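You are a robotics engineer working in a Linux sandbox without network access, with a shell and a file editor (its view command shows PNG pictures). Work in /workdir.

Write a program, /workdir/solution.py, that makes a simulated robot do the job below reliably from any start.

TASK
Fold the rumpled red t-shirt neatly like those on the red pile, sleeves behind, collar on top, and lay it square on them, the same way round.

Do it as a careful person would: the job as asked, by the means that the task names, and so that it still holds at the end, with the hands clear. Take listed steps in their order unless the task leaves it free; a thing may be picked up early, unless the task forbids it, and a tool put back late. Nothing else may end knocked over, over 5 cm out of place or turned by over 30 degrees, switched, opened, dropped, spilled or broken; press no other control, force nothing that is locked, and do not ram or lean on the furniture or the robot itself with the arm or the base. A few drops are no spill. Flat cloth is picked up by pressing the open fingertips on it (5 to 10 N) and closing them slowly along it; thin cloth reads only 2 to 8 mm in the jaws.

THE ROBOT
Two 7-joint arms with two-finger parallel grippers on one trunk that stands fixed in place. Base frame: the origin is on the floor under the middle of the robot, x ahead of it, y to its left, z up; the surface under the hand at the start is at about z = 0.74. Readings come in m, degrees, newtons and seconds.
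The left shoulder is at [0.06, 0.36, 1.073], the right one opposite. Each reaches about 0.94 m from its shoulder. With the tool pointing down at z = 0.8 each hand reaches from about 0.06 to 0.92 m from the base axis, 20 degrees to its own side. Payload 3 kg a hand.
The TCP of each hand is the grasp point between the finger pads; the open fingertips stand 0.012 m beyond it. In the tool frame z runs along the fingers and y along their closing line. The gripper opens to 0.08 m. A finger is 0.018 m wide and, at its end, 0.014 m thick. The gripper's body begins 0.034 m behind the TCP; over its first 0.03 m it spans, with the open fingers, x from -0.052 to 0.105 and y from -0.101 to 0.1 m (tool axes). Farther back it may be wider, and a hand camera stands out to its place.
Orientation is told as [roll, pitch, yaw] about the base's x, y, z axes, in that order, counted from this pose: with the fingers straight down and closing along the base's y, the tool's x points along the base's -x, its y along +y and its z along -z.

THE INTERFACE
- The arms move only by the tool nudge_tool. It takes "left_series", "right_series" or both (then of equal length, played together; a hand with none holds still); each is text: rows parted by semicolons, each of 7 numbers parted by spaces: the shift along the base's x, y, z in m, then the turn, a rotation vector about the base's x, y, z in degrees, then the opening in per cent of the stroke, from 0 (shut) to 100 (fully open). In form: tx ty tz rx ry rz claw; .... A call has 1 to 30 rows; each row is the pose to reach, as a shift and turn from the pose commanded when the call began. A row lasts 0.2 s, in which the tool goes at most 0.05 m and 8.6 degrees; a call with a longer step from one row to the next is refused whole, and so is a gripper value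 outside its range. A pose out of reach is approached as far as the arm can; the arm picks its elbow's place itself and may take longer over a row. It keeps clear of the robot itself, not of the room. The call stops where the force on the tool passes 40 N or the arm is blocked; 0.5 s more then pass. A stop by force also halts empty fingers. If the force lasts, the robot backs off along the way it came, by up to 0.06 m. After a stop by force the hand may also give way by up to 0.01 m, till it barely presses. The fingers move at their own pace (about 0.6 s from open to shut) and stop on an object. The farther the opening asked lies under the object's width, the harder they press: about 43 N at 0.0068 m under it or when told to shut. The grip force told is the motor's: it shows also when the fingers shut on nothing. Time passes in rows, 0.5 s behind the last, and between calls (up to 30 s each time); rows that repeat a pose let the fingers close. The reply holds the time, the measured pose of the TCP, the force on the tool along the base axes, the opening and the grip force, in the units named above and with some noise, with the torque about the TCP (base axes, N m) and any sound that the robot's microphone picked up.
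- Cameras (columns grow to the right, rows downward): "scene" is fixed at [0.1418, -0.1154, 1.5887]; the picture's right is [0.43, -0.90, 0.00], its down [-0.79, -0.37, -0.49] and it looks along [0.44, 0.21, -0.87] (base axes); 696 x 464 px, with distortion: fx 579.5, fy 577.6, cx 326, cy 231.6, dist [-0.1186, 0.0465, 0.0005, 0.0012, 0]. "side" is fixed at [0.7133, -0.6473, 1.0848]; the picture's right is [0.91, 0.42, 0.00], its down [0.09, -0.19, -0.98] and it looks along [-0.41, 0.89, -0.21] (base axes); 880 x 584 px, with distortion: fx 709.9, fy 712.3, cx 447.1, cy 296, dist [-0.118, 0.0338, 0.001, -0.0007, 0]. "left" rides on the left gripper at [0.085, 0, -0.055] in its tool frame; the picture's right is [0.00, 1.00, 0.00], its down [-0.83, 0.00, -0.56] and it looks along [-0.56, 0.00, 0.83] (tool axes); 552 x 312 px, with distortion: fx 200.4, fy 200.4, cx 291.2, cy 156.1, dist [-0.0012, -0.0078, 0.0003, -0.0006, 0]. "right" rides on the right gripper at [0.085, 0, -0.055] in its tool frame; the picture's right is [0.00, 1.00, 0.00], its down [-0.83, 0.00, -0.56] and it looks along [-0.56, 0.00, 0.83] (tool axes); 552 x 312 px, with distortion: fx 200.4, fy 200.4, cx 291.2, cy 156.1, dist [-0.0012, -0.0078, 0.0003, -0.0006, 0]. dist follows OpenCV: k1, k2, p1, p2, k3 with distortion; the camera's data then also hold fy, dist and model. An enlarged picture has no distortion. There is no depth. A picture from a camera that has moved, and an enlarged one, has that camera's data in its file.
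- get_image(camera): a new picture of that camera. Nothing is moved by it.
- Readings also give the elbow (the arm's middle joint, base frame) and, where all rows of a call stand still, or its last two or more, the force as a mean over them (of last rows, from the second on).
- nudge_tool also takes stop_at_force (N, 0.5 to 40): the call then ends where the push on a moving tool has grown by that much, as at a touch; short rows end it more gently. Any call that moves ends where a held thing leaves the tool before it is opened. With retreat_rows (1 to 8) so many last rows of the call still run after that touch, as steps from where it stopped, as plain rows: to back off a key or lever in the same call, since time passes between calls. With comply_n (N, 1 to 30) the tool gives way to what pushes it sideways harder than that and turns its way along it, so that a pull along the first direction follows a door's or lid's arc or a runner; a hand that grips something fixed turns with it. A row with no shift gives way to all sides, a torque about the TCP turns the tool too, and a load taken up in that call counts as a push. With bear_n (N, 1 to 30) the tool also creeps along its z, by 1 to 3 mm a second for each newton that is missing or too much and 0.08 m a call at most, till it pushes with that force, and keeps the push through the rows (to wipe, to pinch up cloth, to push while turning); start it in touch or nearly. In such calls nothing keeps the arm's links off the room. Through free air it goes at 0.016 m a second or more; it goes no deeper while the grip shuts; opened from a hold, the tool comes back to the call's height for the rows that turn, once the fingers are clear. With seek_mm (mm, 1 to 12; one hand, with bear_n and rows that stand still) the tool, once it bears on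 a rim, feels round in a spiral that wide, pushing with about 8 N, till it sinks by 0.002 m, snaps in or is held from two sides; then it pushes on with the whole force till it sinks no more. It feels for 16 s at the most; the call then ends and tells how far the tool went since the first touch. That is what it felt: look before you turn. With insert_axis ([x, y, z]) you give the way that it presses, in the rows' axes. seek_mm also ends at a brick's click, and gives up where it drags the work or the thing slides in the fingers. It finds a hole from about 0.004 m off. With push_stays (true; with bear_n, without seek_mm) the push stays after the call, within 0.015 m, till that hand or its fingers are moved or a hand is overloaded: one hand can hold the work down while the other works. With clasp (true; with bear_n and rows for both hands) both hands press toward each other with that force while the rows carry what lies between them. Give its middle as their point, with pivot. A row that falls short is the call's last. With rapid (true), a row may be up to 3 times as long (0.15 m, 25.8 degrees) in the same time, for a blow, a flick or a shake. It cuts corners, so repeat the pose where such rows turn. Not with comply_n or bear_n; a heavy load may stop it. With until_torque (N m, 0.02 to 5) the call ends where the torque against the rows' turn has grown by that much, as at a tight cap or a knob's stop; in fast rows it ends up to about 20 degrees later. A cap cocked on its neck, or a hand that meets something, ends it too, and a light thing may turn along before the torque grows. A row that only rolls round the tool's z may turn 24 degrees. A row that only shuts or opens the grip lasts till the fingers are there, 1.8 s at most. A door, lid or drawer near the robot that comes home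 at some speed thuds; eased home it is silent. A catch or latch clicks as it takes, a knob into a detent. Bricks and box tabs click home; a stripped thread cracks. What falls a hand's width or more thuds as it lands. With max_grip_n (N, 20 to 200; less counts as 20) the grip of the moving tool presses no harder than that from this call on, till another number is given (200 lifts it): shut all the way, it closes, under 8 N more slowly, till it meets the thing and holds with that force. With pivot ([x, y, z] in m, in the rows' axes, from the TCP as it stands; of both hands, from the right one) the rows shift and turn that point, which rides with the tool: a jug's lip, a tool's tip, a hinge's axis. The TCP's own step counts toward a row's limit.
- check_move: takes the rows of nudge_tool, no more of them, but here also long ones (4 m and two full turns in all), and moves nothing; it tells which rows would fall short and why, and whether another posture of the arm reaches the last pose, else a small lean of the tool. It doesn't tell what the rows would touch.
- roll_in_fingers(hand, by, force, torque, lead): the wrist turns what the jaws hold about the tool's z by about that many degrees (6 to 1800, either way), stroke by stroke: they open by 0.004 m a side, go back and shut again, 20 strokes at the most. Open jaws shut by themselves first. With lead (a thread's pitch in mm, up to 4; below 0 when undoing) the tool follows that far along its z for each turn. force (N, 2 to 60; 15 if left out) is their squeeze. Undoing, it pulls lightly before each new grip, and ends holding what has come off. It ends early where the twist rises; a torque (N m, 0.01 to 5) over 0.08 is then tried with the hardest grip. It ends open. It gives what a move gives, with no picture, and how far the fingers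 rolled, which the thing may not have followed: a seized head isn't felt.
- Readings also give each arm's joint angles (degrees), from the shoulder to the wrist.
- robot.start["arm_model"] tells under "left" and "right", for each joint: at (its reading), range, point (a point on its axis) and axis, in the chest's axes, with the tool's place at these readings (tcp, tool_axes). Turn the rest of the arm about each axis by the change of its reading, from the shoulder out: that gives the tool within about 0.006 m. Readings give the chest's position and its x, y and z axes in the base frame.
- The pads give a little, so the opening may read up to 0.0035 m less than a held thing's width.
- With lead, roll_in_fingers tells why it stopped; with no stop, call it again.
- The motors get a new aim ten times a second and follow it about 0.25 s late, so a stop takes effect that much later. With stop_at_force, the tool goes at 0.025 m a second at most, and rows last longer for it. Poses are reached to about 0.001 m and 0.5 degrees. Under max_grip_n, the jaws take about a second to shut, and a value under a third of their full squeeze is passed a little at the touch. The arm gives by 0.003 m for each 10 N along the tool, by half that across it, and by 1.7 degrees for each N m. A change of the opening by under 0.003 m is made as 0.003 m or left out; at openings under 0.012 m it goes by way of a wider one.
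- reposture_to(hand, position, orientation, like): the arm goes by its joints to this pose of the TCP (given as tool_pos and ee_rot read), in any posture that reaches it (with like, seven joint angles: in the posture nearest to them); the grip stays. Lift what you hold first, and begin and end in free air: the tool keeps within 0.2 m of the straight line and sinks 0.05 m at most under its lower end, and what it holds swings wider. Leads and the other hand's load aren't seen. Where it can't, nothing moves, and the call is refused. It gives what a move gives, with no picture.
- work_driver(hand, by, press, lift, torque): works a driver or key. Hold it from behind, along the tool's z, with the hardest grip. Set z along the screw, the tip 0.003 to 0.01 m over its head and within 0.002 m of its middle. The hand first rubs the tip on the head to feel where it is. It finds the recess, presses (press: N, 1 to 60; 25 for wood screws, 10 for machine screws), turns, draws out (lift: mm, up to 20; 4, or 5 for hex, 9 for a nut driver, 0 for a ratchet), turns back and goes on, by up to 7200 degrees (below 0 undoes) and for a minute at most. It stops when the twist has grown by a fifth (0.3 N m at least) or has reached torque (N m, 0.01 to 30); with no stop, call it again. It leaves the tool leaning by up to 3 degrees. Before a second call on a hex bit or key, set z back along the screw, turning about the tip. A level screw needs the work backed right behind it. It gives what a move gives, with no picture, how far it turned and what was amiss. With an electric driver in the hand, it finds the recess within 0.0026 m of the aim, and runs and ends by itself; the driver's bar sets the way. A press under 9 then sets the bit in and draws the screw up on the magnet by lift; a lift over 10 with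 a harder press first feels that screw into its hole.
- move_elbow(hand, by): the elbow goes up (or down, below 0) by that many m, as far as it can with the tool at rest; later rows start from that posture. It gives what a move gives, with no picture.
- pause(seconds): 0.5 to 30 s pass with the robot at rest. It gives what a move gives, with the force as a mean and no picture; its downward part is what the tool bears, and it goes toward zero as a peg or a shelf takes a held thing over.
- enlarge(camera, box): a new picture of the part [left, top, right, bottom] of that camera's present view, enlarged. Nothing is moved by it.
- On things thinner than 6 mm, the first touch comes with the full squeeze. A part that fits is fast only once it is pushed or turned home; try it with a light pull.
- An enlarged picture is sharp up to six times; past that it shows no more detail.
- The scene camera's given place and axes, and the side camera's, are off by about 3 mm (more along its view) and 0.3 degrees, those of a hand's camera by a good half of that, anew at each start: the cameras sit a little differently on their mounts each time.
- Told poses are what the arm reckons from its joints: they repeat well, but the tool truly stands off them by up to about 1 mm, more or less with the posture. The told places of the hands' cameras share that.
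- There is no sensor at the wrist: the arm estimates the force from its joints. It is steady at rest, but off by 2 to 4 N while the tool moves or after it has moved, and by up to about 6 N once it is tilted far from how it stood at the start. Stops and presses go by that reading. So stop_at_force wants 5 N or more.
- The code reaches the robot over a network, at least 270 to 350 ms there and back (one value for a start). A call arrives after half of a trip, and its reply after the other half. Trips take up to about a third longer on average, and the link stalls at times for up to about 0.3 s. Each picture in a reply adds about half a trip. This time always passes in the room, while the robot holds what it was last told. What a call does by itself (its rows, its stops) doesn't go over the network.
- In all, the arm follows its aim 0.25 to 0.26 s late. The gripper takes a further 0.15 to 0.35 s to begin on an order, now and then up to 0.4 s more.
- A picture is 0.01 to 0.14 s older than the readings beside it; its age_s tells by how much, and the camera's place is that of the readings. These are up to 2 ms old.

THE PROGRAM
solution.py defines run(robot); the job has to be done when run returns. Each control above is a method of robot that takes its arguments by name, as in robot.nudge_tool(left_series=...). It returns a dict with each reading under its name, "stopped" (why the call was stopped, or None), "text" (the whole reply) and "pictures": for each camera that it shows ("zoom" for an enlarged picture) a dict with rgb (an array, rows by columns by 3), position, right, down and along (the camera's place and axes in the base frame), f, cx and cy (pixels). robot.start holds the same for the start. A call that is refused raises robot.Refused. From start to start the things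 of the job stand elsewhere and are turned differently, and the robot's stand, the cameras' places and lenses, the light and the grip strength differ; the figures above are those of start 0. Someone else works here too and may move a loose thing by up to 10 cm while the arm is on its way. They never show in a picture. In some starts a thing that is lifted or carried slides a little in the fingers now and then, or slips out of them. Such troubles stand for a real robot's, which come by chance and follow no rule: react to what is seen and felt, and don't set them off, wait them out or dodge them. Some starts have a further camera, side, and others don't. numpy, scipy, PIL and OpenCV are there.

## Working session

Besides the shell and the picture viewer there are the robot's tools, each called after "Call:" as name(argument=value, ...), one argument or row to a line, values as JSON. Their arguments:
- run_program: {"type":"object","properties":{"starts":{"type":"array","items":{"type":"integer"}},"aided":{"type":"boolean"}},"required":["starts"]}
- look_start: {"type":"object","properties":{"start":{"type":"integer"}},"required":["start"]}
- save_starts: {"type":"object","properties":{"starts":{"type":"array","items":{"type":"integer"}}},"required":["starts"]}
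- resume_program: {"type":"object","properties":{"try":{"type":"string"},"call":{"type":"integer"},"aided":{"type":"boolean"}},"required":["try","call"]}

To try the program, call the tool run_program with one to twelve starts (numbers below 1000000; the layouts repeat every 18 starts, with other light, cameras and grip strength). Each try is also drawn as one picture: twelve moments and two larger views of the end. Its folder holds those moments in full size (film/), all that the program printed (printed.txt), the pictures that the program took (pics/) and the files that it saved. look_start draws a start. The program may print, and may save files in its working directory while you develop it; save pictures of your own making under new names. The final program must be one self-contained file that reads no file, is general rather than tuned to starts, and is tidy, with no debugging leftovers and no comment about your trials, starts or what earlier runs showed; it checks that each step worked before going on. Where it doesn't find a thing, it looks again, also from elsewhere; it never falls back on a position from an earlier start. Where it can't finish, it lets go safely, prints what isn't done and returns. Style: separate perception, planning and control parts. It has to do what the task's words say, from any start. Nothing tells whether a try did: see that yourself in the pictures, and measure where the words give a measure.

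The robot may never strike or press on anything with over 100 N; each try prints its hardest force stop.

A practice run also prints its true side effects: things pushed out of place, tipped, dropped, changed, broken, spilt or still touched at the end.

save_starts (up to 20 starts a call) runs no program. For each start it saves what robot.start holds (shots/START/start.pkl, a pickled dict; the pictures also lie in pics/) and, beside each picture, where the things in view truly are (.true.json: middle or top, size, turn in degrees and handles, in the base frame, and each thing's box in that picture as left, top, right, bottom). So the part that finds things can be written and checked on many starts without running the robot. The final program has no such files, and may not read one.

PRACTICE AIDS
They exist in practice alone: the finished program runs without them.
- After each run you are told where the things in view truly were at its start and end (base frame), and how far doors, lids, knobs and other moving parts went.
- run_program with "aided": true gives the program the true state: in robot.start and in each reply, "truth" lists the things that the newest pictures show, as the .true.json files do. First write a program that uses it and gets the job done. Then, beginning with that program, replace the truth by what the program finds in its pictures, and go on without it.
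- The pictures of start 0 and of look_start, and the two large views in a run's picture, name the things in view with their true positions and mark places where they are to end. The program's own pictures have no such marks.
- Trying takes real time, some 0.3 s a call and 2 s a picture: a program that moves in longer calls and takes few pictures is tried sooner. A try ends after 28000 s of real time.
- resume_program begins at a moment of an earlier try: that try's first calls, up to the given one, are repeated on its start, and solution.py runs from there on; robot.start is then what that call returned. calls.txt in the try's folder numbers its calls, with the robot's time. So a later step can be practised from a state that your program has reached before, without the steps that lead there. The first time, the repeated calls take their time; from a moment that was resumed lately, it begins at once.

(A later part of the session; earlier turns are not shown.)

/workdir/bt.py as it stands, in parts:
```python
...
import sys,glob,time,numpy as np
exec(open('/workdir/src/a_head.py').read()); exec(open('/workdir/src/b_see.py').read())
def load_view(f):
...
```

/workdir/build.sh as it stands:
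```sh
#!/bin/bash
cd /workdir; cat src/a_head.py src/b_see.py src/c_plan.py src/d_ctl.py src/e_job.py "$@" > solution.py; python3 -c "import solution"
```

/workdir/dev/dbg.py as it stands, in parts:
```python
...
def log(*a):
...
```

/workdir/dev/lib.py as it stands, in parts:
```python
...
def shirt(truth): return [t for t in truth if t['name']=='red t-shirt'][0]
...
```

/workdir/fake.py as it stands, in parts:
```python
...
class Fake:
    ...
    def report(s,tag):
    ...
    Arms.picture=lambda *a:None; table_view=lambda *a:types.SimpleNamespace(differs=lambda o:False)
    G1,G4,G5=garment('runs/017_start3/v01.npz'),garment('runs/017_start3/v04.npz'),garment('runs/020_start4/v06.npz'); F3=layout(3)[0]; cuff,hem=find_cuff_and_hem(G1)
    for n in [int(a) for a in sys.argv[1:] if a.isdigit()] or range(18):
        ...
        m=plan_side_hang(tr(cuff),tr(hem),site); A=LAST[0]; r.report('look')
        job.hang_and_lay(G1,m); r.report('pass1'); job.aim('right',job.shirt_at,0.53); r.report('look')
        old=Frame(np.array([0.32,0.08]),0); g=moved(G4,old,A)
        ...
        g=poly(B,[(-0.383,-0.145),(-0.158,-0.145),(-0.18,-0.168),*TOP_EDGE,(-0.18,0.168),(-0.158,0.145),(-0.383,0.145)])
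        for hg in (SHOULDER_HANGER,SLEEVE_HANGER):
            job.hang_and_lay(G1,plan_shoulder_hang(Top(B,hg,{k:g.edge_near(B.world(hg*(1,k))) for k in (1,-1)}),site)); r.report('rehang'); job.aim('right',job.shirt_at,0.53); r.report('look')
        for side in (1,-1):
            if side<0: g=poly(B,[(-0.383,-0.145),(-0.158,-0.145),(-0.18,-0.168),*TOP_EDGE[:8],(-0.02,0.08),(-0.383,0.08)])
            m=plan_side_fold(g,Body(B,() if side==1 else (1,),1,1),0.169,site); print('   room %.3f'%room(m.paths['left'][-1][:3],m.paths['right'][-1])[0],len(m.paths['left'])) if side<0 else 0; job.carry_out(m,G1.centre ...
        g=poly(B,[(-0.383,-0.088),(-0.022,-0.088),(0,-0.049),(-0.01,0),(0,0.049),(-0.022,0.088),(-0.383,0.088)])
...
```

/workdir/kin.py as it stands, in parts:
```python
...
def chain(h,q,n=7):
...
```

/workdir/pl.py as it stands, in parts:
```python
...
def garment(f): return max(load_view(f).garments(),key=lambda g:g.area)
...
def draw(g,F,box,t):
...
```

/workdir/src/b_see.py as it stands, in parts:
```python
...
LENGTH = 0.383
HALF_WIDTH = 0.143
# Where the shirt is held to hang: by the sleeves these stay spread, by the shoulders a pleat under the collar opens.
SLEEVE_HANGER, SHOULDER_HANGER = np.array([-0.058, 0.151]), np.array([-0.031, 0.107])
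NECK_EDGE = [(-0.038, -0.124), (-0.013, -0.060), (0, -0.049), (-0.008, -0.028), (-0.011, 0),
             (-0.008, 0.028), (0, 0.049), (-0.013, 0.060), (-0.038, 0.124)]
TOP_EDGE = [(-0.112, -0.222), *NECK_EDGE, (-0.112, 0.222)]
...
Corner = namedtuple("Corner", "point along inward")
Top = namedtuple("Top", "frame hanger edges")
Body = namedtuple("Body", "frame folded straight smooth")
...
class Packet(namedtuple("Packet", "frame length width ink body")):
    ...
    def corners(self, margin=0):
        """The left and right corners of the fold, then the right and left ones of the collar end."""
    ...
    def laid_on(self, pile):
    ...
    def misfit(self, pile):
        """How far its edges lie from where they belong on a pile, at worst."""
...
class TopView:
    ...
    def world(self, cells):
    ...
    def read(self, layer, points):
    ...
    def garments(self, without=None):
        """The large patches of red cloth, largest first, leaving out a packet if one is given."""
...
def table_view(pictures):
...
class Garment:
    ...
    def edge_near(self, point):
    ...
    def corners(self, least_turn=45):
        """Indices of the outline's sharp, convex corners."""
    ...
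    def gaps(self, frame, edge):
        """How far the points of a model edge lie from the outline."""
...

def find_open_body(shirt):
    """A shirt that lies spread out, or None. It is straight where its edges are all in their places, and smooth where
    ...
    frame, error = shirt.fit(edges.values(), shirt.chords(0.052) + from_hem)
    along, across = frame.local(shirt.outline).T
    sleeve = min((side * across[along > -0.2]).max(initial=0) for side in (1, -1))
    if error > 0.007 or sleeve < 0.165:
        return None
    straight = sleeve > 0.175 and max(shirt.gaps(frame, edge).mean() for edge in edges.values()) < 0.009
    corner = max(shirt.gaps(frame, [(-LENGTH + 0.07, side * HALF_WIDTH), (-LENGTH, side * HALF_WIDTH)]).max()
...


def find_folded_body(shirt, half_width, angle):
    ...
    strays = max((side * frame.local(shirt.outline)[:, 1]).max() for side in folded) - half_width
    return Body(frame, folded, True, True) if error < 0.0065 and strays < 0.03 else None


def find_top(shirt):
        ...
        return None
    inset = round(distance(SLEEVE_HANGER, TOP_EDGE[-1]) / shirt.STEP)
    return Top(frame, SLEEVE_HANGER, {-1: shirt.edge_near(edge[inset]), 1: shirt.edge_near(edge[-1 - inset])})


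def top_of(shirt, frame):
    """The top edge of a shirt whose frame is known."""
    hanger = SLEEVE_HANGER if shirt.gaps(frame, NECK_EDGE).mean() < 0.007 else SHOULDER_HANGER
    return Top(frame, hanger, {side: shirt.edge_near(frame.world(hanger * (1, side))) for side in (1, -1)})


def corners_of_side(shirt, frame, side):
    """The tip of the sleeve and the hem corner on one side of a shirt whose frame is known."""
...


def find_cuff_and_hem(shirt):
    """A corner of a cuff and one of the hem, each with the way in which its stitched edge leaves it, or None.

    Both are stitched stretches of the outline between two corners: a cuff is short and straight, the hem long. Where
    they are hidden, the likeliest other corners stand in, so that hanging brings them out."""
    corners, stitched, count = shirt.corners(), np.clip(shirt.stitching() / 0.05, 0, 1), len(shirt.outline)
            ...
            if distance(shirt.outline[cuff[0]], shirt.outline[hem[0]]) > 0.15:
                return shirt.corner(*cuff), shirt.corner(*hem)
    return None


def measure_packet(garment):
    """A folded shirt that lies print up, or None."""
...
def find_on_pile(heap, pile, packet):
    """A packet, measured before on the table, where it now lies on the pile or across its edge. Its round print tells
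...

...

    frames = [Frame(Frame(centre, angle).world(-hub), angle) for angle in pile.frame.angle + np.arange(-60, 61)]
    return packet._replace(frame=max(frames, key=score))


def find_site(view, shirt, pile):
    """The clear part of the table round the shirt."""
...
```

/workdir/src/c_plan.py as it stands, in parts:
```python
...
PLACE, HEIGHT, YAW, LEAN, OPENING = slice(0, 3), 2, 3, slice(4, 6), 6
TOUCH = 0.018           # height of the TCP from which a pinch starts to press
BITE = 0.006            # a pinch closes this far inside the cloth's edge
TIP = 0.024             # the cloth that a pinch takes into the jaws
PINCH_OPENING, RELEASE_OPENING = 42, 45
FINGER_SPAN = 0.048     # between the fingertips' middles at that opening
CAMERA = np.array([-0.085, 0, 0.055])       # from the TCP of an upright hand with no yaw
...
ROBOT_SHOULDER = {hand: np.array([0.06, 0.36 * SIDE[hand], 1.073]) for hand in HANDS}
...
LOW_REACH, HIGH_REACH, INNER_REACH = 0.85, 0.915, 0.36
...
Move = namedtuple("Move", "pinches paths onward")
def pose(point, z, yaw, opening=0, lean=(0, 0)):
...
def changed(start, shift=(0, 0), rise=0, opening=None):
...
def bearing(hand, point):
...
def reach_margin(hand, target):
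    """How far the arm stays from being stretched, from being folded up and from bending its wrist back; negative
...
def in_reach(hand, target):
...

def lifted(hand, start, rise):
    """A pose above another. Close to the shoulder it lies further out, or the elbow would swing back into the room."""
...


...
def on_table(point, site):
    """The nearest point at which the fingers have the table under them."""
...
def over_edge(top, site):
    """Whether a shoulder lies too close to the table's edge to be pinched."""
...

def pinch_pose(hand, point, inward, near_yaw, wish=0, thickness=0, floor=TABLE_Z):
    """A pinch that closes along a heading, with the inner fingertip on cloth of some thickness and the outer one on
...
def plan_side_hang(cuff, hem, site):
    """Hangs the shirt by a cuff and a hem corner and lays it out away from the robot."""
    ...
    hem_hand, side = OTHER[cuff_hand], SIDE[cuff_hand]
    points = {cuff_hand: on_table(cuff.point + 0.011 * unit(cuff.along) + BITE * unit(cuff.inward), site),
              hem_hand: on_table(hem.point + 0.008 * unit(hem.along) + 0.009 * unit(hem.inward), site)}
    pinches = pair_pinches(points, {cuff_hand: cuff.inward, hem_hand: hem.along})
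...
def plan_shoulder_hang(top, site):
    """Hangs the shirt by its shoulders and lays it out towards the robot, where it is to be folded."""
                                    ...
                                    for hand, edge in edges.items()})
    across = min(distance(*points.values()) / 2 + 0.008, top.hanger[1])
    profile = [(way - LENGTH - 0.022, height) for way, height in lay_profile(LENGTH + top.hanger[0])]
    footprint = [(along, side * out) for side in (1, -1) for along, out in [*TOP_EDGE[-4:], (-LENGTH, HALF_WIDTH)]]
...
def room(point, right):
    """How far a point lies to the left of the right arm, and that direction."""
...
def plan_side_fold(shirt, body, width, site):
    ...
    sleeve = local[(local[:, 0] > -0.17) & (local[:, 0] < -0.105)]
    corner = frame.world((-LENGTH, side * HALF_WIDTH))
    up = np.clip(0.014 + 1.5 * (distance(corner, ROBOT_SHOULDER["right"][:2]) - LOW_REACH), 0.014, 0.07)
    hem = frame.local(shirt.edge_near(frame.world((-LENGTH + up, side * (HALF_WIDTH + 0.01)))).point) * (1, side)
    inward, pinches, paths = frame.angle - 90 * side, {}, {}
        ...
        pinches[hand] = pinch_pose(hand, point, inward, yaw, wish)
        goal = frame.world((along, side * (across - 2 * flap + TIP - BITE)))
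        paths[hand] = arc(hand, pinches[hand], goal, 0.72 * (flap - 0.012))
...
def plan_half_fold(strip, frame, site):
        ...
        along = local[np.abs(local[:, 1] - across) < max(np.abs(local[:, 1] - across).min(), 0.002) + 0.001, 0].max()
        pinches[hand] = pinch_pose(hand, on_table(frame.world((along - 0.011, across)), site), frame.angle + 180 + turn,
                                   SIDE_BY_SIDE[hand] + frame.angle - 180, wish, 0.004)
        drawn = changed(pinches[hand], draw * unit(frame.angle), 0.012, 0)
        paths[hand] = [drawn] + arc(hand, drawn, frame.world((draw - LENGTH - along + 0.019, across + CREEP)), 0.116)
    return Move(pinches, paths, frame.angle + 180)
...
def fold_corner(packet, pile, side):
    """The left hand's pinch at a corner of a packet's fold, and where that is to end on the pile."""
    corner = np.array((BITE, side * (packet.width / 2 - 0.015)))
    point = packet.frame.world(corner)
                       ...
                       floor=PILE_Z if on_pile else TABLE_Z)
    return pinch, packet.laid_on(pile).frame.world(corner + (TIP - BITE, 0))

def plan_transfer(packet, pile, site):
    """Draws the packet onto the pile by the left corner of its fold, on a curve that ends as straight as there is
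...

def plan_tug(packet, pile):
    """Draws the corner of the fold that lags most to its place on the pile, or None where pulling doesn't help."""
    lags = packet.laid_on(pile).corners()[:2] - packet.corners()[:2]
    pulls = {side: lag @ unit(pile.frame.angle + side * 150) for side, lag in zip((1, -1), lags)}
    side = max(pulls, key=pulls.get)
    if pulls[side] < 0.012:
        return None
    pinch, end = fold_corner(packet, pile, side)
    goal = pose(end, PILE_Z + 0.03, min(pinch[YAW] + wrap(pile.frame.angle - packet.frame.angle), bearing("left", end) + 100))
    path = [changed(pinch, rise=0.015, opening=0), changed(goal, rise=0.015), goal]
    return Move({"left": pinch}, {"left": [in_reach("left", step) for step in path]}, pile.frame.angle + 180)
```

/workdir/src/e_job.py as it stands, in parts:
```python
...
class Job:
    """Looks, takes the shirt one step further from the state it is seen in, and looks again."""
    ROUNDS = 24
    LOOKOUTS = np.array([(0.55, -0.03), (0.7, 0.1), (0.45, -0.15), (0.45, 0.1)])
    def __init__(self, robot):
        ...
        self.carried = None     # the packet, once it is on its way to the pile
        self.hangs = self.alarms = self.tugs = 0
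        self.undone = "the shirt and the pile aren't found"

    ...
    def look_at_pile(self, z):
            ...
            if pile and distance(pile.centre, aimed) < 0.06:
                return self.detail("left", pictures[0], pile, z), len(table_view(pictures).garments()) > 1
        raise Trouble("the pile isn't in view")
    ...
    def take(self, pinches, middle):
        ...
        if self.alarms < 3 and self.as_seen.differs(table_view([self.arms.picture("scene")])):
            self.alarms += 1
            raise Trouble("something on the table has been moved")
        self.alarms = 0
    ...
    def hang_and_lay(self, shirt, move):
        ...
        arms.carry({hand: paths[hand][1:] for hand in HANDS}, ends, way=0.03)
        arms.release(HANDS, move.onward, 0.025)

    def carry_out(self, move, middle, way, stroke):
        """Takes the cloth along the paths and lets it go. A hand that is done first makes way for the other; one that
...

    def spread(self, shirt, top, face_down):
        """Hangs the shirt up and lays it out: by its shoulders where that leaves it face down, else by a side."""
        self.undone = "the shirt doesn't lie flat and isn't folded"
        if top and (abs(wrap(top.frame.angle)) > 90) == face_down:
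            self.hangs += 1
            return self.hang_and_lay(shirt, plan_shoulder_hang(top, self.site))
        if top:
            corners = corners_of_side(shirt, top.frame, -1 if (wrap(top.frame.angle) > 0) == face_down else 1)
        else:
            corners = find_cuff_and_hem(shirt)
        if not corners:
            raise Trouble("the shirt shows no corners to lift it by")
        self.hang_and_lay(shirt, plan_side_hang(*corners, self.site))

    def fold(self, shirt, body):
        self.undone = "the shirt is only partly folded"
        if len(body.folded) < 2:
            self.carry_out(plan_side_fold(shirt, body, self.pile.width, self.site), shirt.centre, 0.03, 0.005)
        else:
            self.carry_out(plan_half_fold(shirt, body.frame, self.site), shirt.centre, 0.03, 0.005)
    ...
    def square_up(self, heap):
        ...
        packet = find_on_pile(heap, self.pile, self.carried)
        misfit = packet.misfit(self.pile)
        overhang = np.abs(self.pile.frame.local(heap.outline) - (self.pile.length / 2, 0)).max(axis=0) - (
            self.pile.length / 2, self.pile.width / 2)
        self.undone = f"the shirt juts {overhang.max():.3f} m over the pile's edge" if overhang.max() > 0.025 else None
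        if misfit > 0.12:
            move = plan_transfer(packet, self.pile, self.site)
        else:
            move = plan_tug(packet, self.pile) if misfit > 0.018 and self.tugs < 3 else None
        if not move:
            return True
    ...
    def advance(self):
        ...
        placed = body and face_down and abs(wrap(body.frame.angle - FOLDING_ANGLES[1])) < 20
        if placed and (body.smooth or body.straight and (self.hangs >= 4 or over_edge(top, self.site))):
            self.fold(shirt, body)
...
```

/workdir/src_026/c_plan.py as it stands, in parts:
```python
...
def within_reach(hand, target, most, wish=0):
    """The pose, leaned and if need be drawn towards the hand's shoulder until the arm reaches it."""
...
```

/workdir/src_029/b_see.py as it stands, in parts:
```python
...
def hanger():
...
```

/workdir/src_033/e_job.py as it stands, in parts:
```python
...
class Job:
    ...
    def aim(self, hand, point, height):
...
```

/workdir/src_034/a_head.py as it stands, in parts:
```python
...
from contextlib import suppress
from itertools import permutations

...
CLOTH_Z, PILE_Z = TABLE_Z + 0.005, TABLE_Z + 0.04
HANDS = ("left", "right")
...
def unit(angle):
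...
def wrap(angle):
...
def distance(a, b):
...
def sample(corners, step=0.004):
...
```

View /workdir/view/a.png

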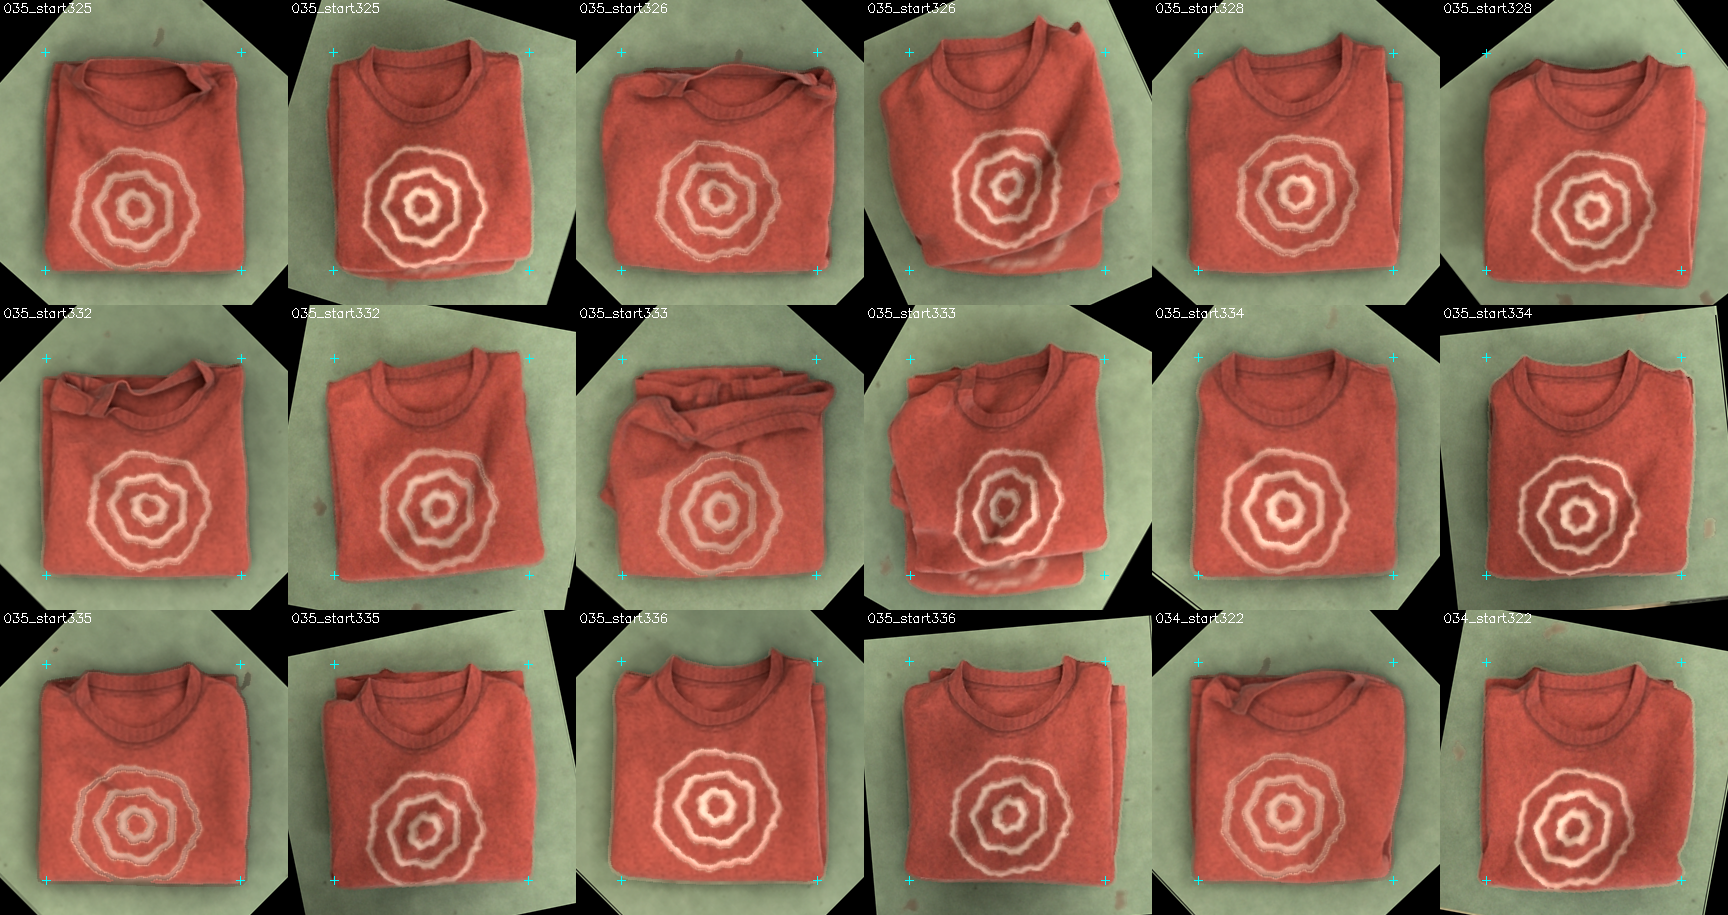

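```bash
cd /workdir && python3 - <<'EOF'
def sub(f,*pairs):
    s=open(f).read()
    for a,b in pairs:
        assert s.count(a)==1,(f,a,s.count(a)); s=s.replace(a,b)
    open(f,'w').write(s)
sub('src/b_see.py',
('''    return packet._replace(frame=max(frames, key=score))
''','''    return packet._replace(frame=along_fold(heap, max(frames, key=score), packet.width))


def along_fold(heap, frame, width):
    """A packet's frame, moved to where its fold shows: as a thin shadow on the pile, else as the heap's outline."""
    view = heap.view
    shade = ndimage.gaussian_filter(np.log(view.rgb[..., 0] + 5), 1.0)
    sides = [ndimage.shift(shade, way * unit(frame.angle) / view.cell, order=1) for way in (-0.004, 0.004)]
    inner = ndimage.binary_erosion(heap.mask, iterations=5)
    shadow = np.clip((np.minimum(*sides) - shade) / 0.06, 0, 1) * inner
    outline = ndimage.binary_dilation(heap.mask) & ~ndimage.binary_erosion(heap.mask, iterations=2)
    edges = ndimage.maximum_filter(shadow + 0.6 * outline, 3)
    fold = sample([(0, 0.015 - width / 2), (0, width / 2 - 0.015)])
    frames = [Frame(frame.world((way, 0)), frame.angle + turn)
              for way in np.arange(-0.012, 0.027, 0.001) for turn in range(-6, 7)]
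    best = max(frames, key=lambda option: view.read(edges, option.world(fold)).mean())
    return best if view.read(edges, best.world(fold)).mean() > 0.4 else frame
'''))
EOF
cat > fp.py <<'EOF'
exec(open('/workdir/pl.py').read().split("tiles=[]")[0])
tiles=[]; _af=along_fold; F0=[None]
def along_fold(h,f,w): F0[0]=f; return _af(h,f,w)
for pat in sys.argv[1:]:
  for d in sorted(glob.glob('runs/'+pat)):
    L=open(d+'/log.txt').read().split('\n'); k=[i for i,l in enumerate(L) if l.startswith('> plan_transfer')]
    if not k or d[-3:] in('231','232'): continue
    n=[int(l.split()[2]) for l in L[:k[0]] if l.startswith('> detail')][-1]; fs=sorted(glob.glob(d+'/v*.npz'))
    A,B=measure_packet(garment(fs[n-2])),measure_packet(garment(fs[n-1]))
    for f in fs[n:n+2]:
        g=garment(f); P=find_on_pile(g,B,A); im=draw(g,B.frame,(B.length,B.width),d[-3:]+f[-7:-4]+' %.0f'%(P.misfit(B)*1e3)).copy()
        px=lambda w:np.array([((0.125-c)*1150,(0.235-a)*1150) for a,c in B.frame.local(w)]).astype(np.int32)
        for q in px(P._replace(frame=F0[0]).corners()[:2]): cv2.circle(im,tuple(map(int,q)),3,(0,0,255),-1)
        for q in px(P.corners()): cv2.circle(im,tuple(map(int,q)),3,(255,255,0),-1)
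        tiles.append(cv2.resize(im,None,fx=.7,fy=.7,interpolation=cv2.INTER_AREA))
C=9; tiles+=[tiles[0]*0]*(-len(tiles)%C if len(tiles)>C else 0)
cv2.imwrite('view/a.png',np.vstack([np.hstack(tiles[i:i+C]) for i in range(0,len(tiles),C)])[...,::-1])
EOF
time python3 fp.py '033_*' '034_*' '035_*'
```

```text
real	0m14.235s
user	0m14.056s
sys	0m0.280s
```

View /workdir/view/a.png

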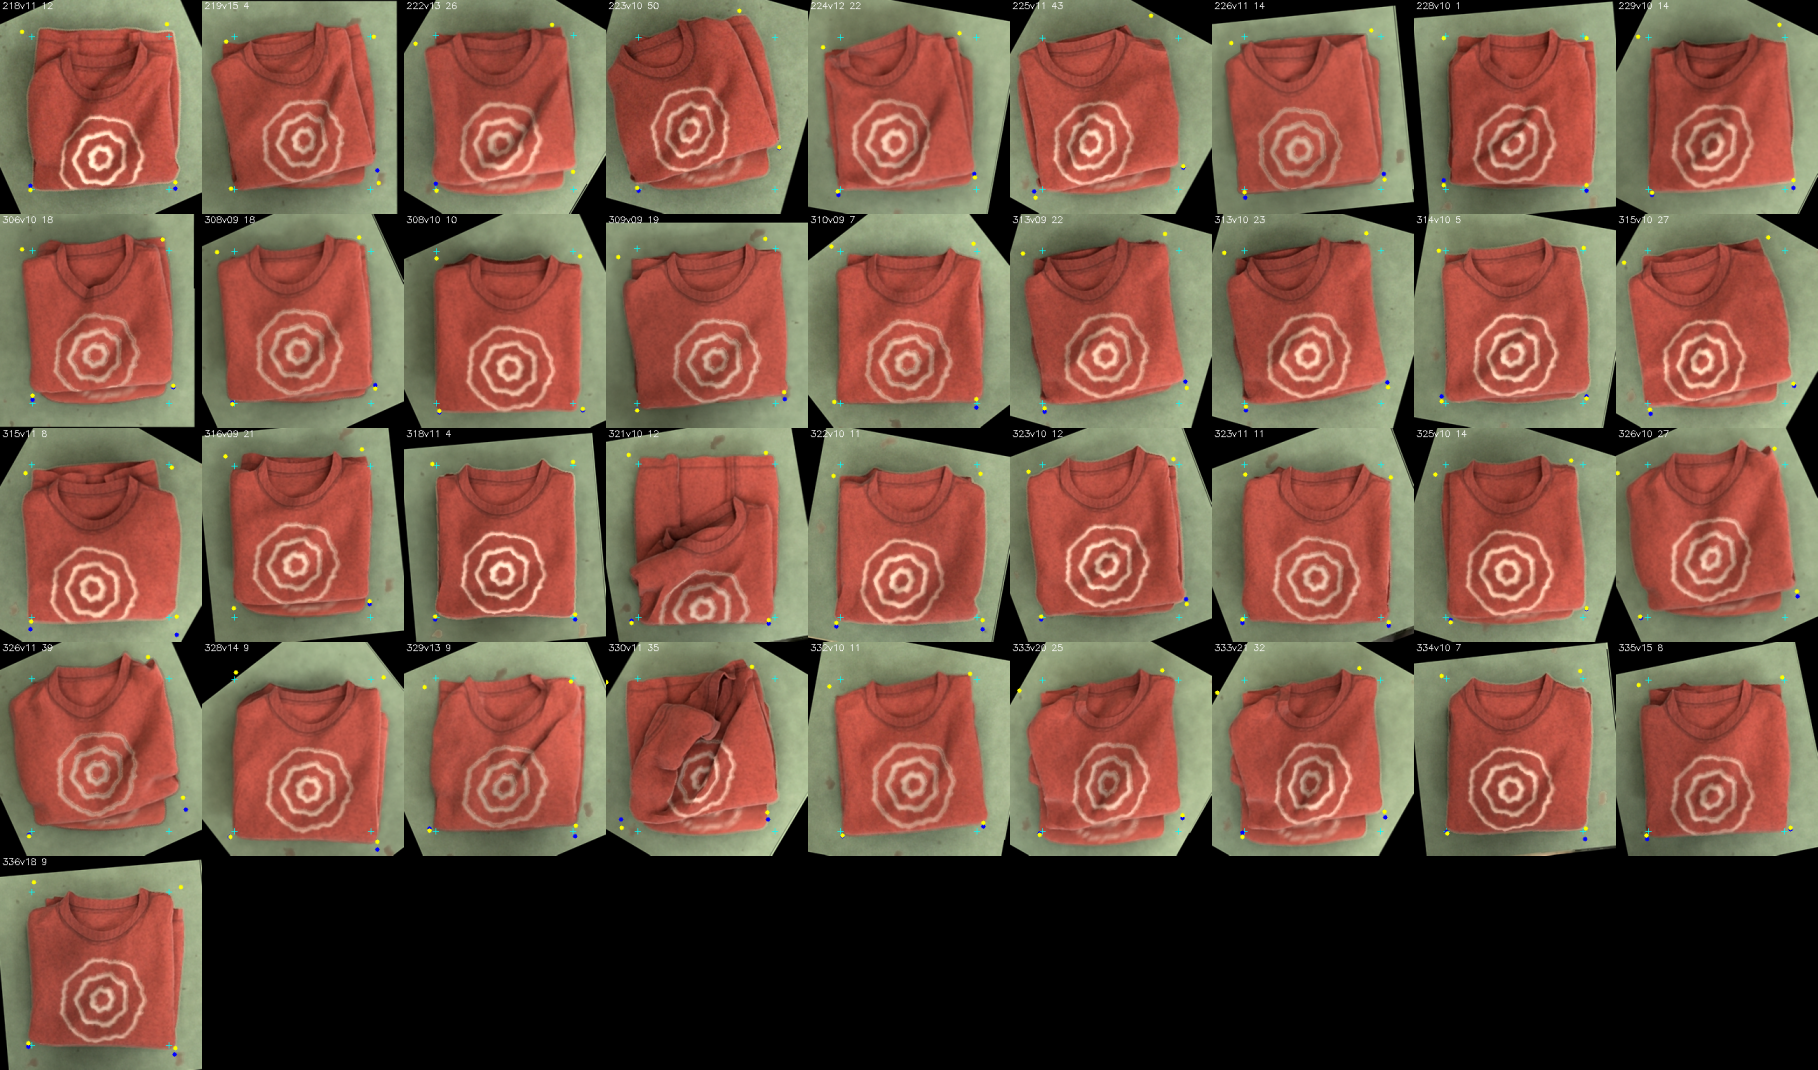

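```bash
cd /workdir && python3 - <<'EOF'
def sub(f,*pairs):
    s=open(f).read()
    for a,b in pairs:
        assert s.count(a)==1,(f,a,s.count(a)); s=s.replace(a,b)
    open(f,'w').write(s)
def cut(f,a,b,new):
    s=open(f).read(); i=s.index(a); j=s.index(b,i); open(f,'w').write(s[:i]+new+s[j:])
f='src/b_see.py'
cut(f,'    return packet._replace(frame=along_fold(','def find_site(','''    return packet._replace(frame=max(frames, key=score))


def pile_under(heap, pile, packet):
    """The pile as it lies under a packet. Where its top shirt was pushed along, it lies halfway between the two."""
    along, across = pile.frame.local(heap.outline).T
    edge = np.median(along[(np.abs(across) < 0.06) & (along < pile.length / 2)])
    pushed = edge < min(0, pile.frame.local(packet.frame.origin)[0] - 0.012)
    return pile._replace(frame=Frame(pile.frame.world((edge / 2, 0)), pile.frame.angle)) if pushed else pile


''')
sub(f,
('''# Where the shirt is held to hang: by the sleeves these stay spread, by the shoulders a pleat under the collar opens.
SLEEVE_HANGER, SHOULDER_HANGER = np.array([-0.058, 0.151]), np.array([-0.031, 0.107])
''','''HANGER = np.array([-0.058, 0.151])      # where a shoulder is held so that its sleeve stays spread
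'''),
('Top = namedtuple("Top", "frame hanger edges")','Top = namedtuple("Top", "frame edges")'),
('''    along, across = frame.local(shirt.outline).T
    sleeve = min((side * across[along > -0.2]).max(initial=0) for side in (1, -1))
''','''    sleeve = min(sleeve_reach(shirt, frame, side) for side in (1, -1))
'''),
('sleeve > 0.175 and','sleeve > 0.18 and'),
('''def find_open_body(shirt):''','''def sleeve_reach(shirt, frame, side):
    along, across = frame.local(shirt.outline).T
    return (side * across[along > -0.2]).max(initial=0)


def find_open_body(shirt):'''),
('''    return Body(frame, folded, True, True) if error < 0.0065 and strays < 0.03 else None
''','''    neck = shirt.gaps(frame, edges["neck"]).mean()
    return Body(frame, folded, True, True) if error < 0.0065 and strays < 0.03 and neck < 0.011 else None
'''),
('distance(SLEEVE_HANGER, TOP_EDGE[-1])','distance(HANGER, TOP_EDGE[-1])'),
('Top(frame, SLEEVE_HANGER, {','Top(frame, {'),
('''    hanger = SLEEVE_HANGER if shirt.gaps(frame, NECK_EDGE).mean() < 0.007 else SHOULDER_HANGER
    return Top(frame, hanger, {side: shirt.edge_near(frame.world(hanger * (1, side))) for side in (1, -1)})
''','''    return Top(frame, {side: shirt.edge_near(frame.world(HANGER * (1, side))) for side in (1, -1)})
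'''),
('''def find_cuff_and_hem(shirt):
    """A corner of a cuff and one of the hem, each with the way in which its stitched edge leaves it, or None.
''','''def cuff_and_hem_corners(shirt):
    """Pairs of a cuff's corner and the hem's, likeliest first, each with the way in which its stitched edge leaves it.
'''),
('''the likeliest other corners stand in''','''other corners stand in'''),
('''                return shirt.corner(*cuff), shirt.corner(*hem)
    return None
''','''                yield shirt.corner(*cuff), shirt.corner(*hem)
'''),
)
f='src/c_plan.py'
sub(f,
('''def pinch_pose(hand''','''def up_from_hem(hand, corner, least):
    """How far up its side a hem corner is pinched: further where the corner itself is out of reach."""
    return np.clip(least + 1.5 * (distance(corner, ROBOT_SHOULDER[hand][:2]) - LOW_REACH), least, 0.07)


def pinch_pose(hand'''),
('''    points = {cuff_hand: on_table(cuff.point''','''    up = up_from_hem(hem_hand, hem.point, 0.009)
    points = {cuff_hand: on_table(cuff.point'''),
('0.009 * unit(hem.inward)','up * unit(hem.inward)'),
('''    corner = frame.world((-LENGTH, side * HALF_WIDTH))
    up = np.clip(0.014 + 1.5 * (distance(corner, ROBOT_SHOULDER["right"][:2]) - LOW_REACH), 0.014, 0.07)
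''','''    up = up_from_hem("right", frame.world((-LENGTH, side * HALF_WIDTH)), 0.014)
'''),
('top.hanger[1])','HANGER[1])'),('LENGTH + top.hanger[0]','LENGTH + HANGER[0]'),
('''BITE = 0.006            # a pinch closes this far inside the cloth's edge
TIP = 0.024             # the cloth that a pinch takes into the jaws
''','''BITE = 0.006            # a pinch closes this far inside the cloth's edge
DEEP_BITE = 0.011       # or this far, to get the layers that lie under it too
GATHERED = 0.018        # the cloth that a pinch draws into the jaws
'''),
('2 * flap + TIP - BITE','2 * flap + GATHERED'),
('along - 0.011, across','along - DEEP_BITE, across'),
('draw - LENGTH - along + 0.019','draw - LENGTH - along + GATHERED'),
('''    """The left hand's pinch at a corner of a packet's fold, and where that is to end on the pile."""
    corner = np.array((BITE, side''','''    """The left hand's pinch at a corner of a packet's fold, and where the hand is to let go of it on the pile."""
    corner = np.array((DEEP_BITE, side'''),
('corner + (TIP - BITE, 0)','corner + (GATHERED, 0)'),
)
s=open(f).read(); i=s.index('def plan_tug'); open(f,'w').write(s[:i]+'''def plan_tug(packet, pile):
    """Draws the corner of the fold that lags most to its place on the pile, or None where pulling doesn't help."""
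    lags = (packet.laid_on(pile).corners() - packet.corners())[:2] @ pile.frame.axes.T
    pulls = {side: np.array([min(along, 0), side * max(side * across, 0)]) for side, (along, across) in zip((1, -1), lags)}
    side = max(pulls, key=lambda key: np.linalg.norm(pulls[key]))
    if np.linalg.norm(pulls[side]) < 0.012:
        return None
    pinch, _ = fold_corner(packet, pile, side)
    end = pinch[:2] + (pulls[side] + (GATHERED, 0)) @ pile.frame.axes
    yaw = min(pinch[YAW] + wrap(pile.frame.angle - packet.frame.angle), bearing("left", end) + 100)
    path = [changed(pinch, rise=0.015, opening=0), pose(end, PILE_Z + 0.045, yaw), pose(end, PILE_Z + 0.03, yaw)]
    return Move({"left": pinch}, {"left": [in_reach("left", step) for step in path]}, pile.frame.angle + 180)

''')
f='src/e_job.py'
sub(f,
('ROUNDS = 24','ROUNDS = 36'),
('''        self.hangs = self.alarms = self.tugs = 0
''','''        self.spent = []         # pairs of places by which the shirt was just hung, or couldn't be
        self.hangs = self.hangs_in_a_row = self.alarms = self.tugs = 0
'''),
('len(table_view(pictures).garments()) > 1','len(table_view(pictures[:1]).garments()) > 1'),
('''            self.alarms += 1
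''','''            self.alarms, self.spent = self.alarms + 1, []
'''),
('''        arms.release(HANDS, move.onward, 0.025)
''','''        arms.release(HANDS, move.onward, 0.025)
        self.spent = [ends]
'''),
('''        misfit = packet.misfit(self.pile)
        overhang = np.abs(self.pile.frame.local(heap.outline) - (self.pile.length / 2, 0)).max(axis=0) - (
            self.pile.length / 2, self.pile.width / 2)
        self.undone = f"the shirt juts {overhang.max():.3f} m over the pile's edge" if overhang.max() > 0.025 else None
        if misfit > 0.12:
            move = plan_transfer(packet, self.pile, self.site)
        else:
            move = plan_tug(packet, self.pile) if misfit > 0.018 and self.tugs < 3 else None
''','''        pile = pile_under(heap, self.pile, packet)
        misfit = packet.misfit(pile)
        self.undone = f"the shirt lies {misfit:.3f} m off the pile's edges" if misfit > 0.025 else None
        if misfit > 0.12:
            move = plan_transfer(packet, pile, self.site)
        else:
            move = plan_tug(packet, pile) if misfit > 0.018 and self.tugs < 4 else None
'''),
('self.hangs >= 4','self.hangs >= 3'),
)
cut(f,'    def spread(self','    def fold(self','''    def spread(self, shirt, top, face_down):
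        """Hangs the shirt up and lays it out. It is hung by its shoulders where that leaves it face down, but not
        again and again, and not again where its collar is tucked under. Else it is hung by a side."""
        self.undone = "the shirt doesn't lie flat and isn't folded"
        if top and (abs(wrap(top.frame.angle)) > 90) == face_down:
            tucked = shirt.gaps(top.frame, NECK_EDGE).mean() > 0.007 or over_edge(top, self.site)
            if self.hangs_in_a_row < (1 if tucked else 3):
                self.hangs, self.hangs_in_a_row = self.hangs + 1, self.hangs_in_a_row + 1
                return self.hang_and_lay(shirt, plan_shoulder_hang(top, self.site))
        self.hangs_in_a_row = 0
        for corners in chain(side_corners(shirt, top.frame, face_down) if top else (), cuff_and_hem_corners(shirt)):
            move = plan_side_hang(*corners, self.site)
            if within_reach(move.pinches) and not any(alike(move.pinches, places) for places in self.spent):
                self.spent.append(move.pinches)
                return self.hang_and_lay(shirt, move)
        self.spent = []
        raise Trouble("the shirt shows no corners to lift it by")

''')
sub(f,('''        self.undone = "the shirt is only partly folded"
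''','''        self.undone, self.spent, self.hangs_in_a_row = "the shirt is only partly folded", [], 0
'''))
sub('src/a_head.py',('from itertools import permutations','from itertools import chain, permutations'))
cut('src/b_see.py','def corners_of_side','def cuff_and_hem_corners','''def side_corners(shirt, frame, face_down):
    """The sleeve's tip and the hem corner on each side of a shirt whose frame is known. A side whose sleeve is out
    comes first, then the side by which the shirt comes to lie face down."""
    corners, preferred = shirt.corners(35), -1 if (wrap(frame.angle) > 0) == face_down else 1
    for side in sorted((preferred, -preferred), key=lambda side: sleeve_reach(shirt, frame, side) < 0.19):
        places = frame.world(np.array([TOP_EDGE[-1], (-LENGTH, HALF_WIDTH)]) * (1, side))
        yield [shirt.corner(min(corners, key=lambda k: distance(shirt.outline[k], place)), side) for place in places]


''')
sub('src/c_plan.py',('''def lifted(hand''','''def within_reach(poses):
    return all(reach_margin(hand, target) >= 0 for hand, target in poses.items())


def alike(poses, others):
    return all(distance(poses[hand][:2], others[hand][:2]) < 0.05 for hand in poses)


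def lifted(hand'''))
s=open('fake.py').read()
s=s.replace("cuff,hem=find_cuff_and_hem(G1)","cuff,hem=next(cuff_and_hem_corners(G1))").replace("""        for hg in (SHOULDER_HANGER,SLEEVE_HANGER):
            job.hang_and_lay(G1,plan_shoulder_hang(Top(B,hg,{k:g.edge_near(B.world(hg*(1,k))) for k in (1,-1)}),site)); r.report('rehang'); job.aim('right',job.shirt_at,0.53); r.report('look')
""","""        job.hang_and_lay(G1,plan_shoulder_hang(top_of(g,B),site)); r.report('rehang'); job.aim('right',job.shirt_at,0.53); r.report('look')
        for k,c in enumerate(side_corners(g,B,True)):
            m=plan_side_hang(*c,site)
            if not within_reach(m.pinches): print('   reset',k,'out of reach',[round(reach_margin(h,m.pinches[h]),3) for h in HANDS]); continue
            job.hang_and_lay(G1,m); r.report('reset%d'%k); job.aim('right',job.shirt_at,0.53); r.report('look')
""").replace("r.report('pass1');","r.report('pass1'); assert within_reach(m.pinches);").replace("print('   room %.3f'%room(m.paths['left'][-1][:3],m.paths['right'][-1])[0],len(m.paths['left'])) if side<0 else 0; ","")
open('fake.py','w').write(s)
EOF
grep -n "TIP\b" src/*.py; ./build.sh dev/dbg.py; python3 fake.py
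```

```text
0 [ 0.31  1.   -0.4   0.18] lay1 [ 0.36 -0.06] 20 lay2 [0.405 0.035] 135
1 [ 0.31  1.   -0.4   0.27] lay1 [ 0.36  -0.025] 20 lay2 [0.405 0.12 ] 135
2 [ 0.31  1.   -0.4   0.17] lay1 [ 0.36  -0.075] 20 lay2 [0.405 0.03 ] 135
3 [ 0.26  0.96 -0.4   0.3 ] lay1 [ 0.35  -0.025] 20 lay2 [0.395 0.15 ] 135
  !tug-1   gap 0.596 WH ey 0.36 ty 0.47 err 0.000 lim 4 l4 low 0.077
4 [ 0.26  0.96 -0.37  0.22] lay1 [ 0.35  -0.025] 20 lay2 [0.395 0.07 ] 135
5 [ 0.31  1.   -0.4   0.24] lay1 [ 0.36  -0.025] 20 lay2 [0.405 0.09 ] 135
6 [ 0.26  0.96 -0.4   0.23] lay1 [ 0.35  -0.025] 20 lay2 [0.395 0.08 ] 135
  !pass1   gap 0.215 HH ey 0.37 ty 0.43 err 0.000 lim 23 l2 low 0.011
7 [ 0.46  1.16 -0.4   0.29] lay1 [ 0.415 -0.05 ] 20 lay2 [0.475 0.04 ] 149
  !reset0  gap 0.181 HW ey 0.37 ty 0.43 err 0.000 lim 23 l2 low 0.011
  !reset1  gap 0.151 WF ey 0.38 ty 0.43 err 0.000 lim 23 l2 low 0.011
  !side1   gap 0.176 WF ey 0.38 ty 0.43 err 0.000 lim 34 l4 low 0.024
8 [ 0.26  0.96 -0.4   0.18] lay1 [ 0.35 -0.06] 20 lay2 [0.395 0.035] 135
  !pass1   gap 0.145 WW ey 0.37 ty 0.43 err 0.000 lim 26 r2 low 0.012
9 [ 0.36  1.06 -0.32  0.31] lay1 [ 0.41 -0.03] 20 lay2 [0.455 0.16 ] 135
  !reset0  gap 0.215 HW ey 0.37 ty 0.43 err 0.000 lim 25 r2 low 0.012
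  !reset1  gap 0.221 WF ey 0.38 ty 0.43 err 0.000 lim 26 l2 low 0.012
  !pass1   gap 0.215 HH ey 0.37 ty 0.43 err 0.000 lim 27 r2 low 0.012
10 [ 0.36  1.06 -0.4   0.3 ] lay1 [ 0.41 -0.03] 20 lay2 [0.455 0.15 ] 135
  !reset0  gap 0.219 HW ey 0.37 ty 0.43 err 0.000 lim 26 r2 low 0.012
  !reset1  gap 0.219 WF ey 0.38 ty 0.43 err 0.000 lim 26 l2 low 0.012
11 [ 0.26  0.96 -0.4   0.26] lay1 [ 0.35  -0.025] 20 lay2 [0.395 0.11 ] 135
12 [ 0.26  0.96 -0.37  0.33] lay1 [ 0.35  -0.025] 20 lay2 [0.395 0.17 ] 135
13 [ 0.31  1.   -0.4   0.27] lay1 [ 0.36  -0.025] 20 lay2 [0.405 0.115] 135
14 [ 0.31  1.   -0.4   0.24] lay1 [ 0.36  -0.025] 20 lay2 [0.405 0.09 ] 135
15 [ 0.26  0.96 -0.4   0.21] lay1 [ 0.35  -0.035] 20 lay2 [0.395 0.055] 135
16 [ 0.31  1.   -0.4   0.11] lay1 [ 0.36 -0.13] 20 lay2 [0.415 0.   ] 135
  !reset1  gap 0.179 WF ey 0.38 ty 0.43 err 0.000 lim 28 l2 low 0.024
  !tug1    gap 0.426 WH ey 0.35 ty 0.33 err 0.000 lim -36 l7 low 0.082
  !pass1   gap 0.214 HH ey 0.37 ty 0.43 err 0.000 lim 25 l2 low 0.011
17 [ 0.36  1.06 -0.4   0.19] lay1 [ 0.41 -0.05] 20 lay2 [0.455 0.04 ] 135
  !reset0  gap 0.239 WW ey 0.37 ty 0.43 err 0.000 lim 25 l2 low 0.011
  !reset1  gap 0.194 WF ey 0.38 ty 0.43 err 0.000 lim 25 l2 low 0.011
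```

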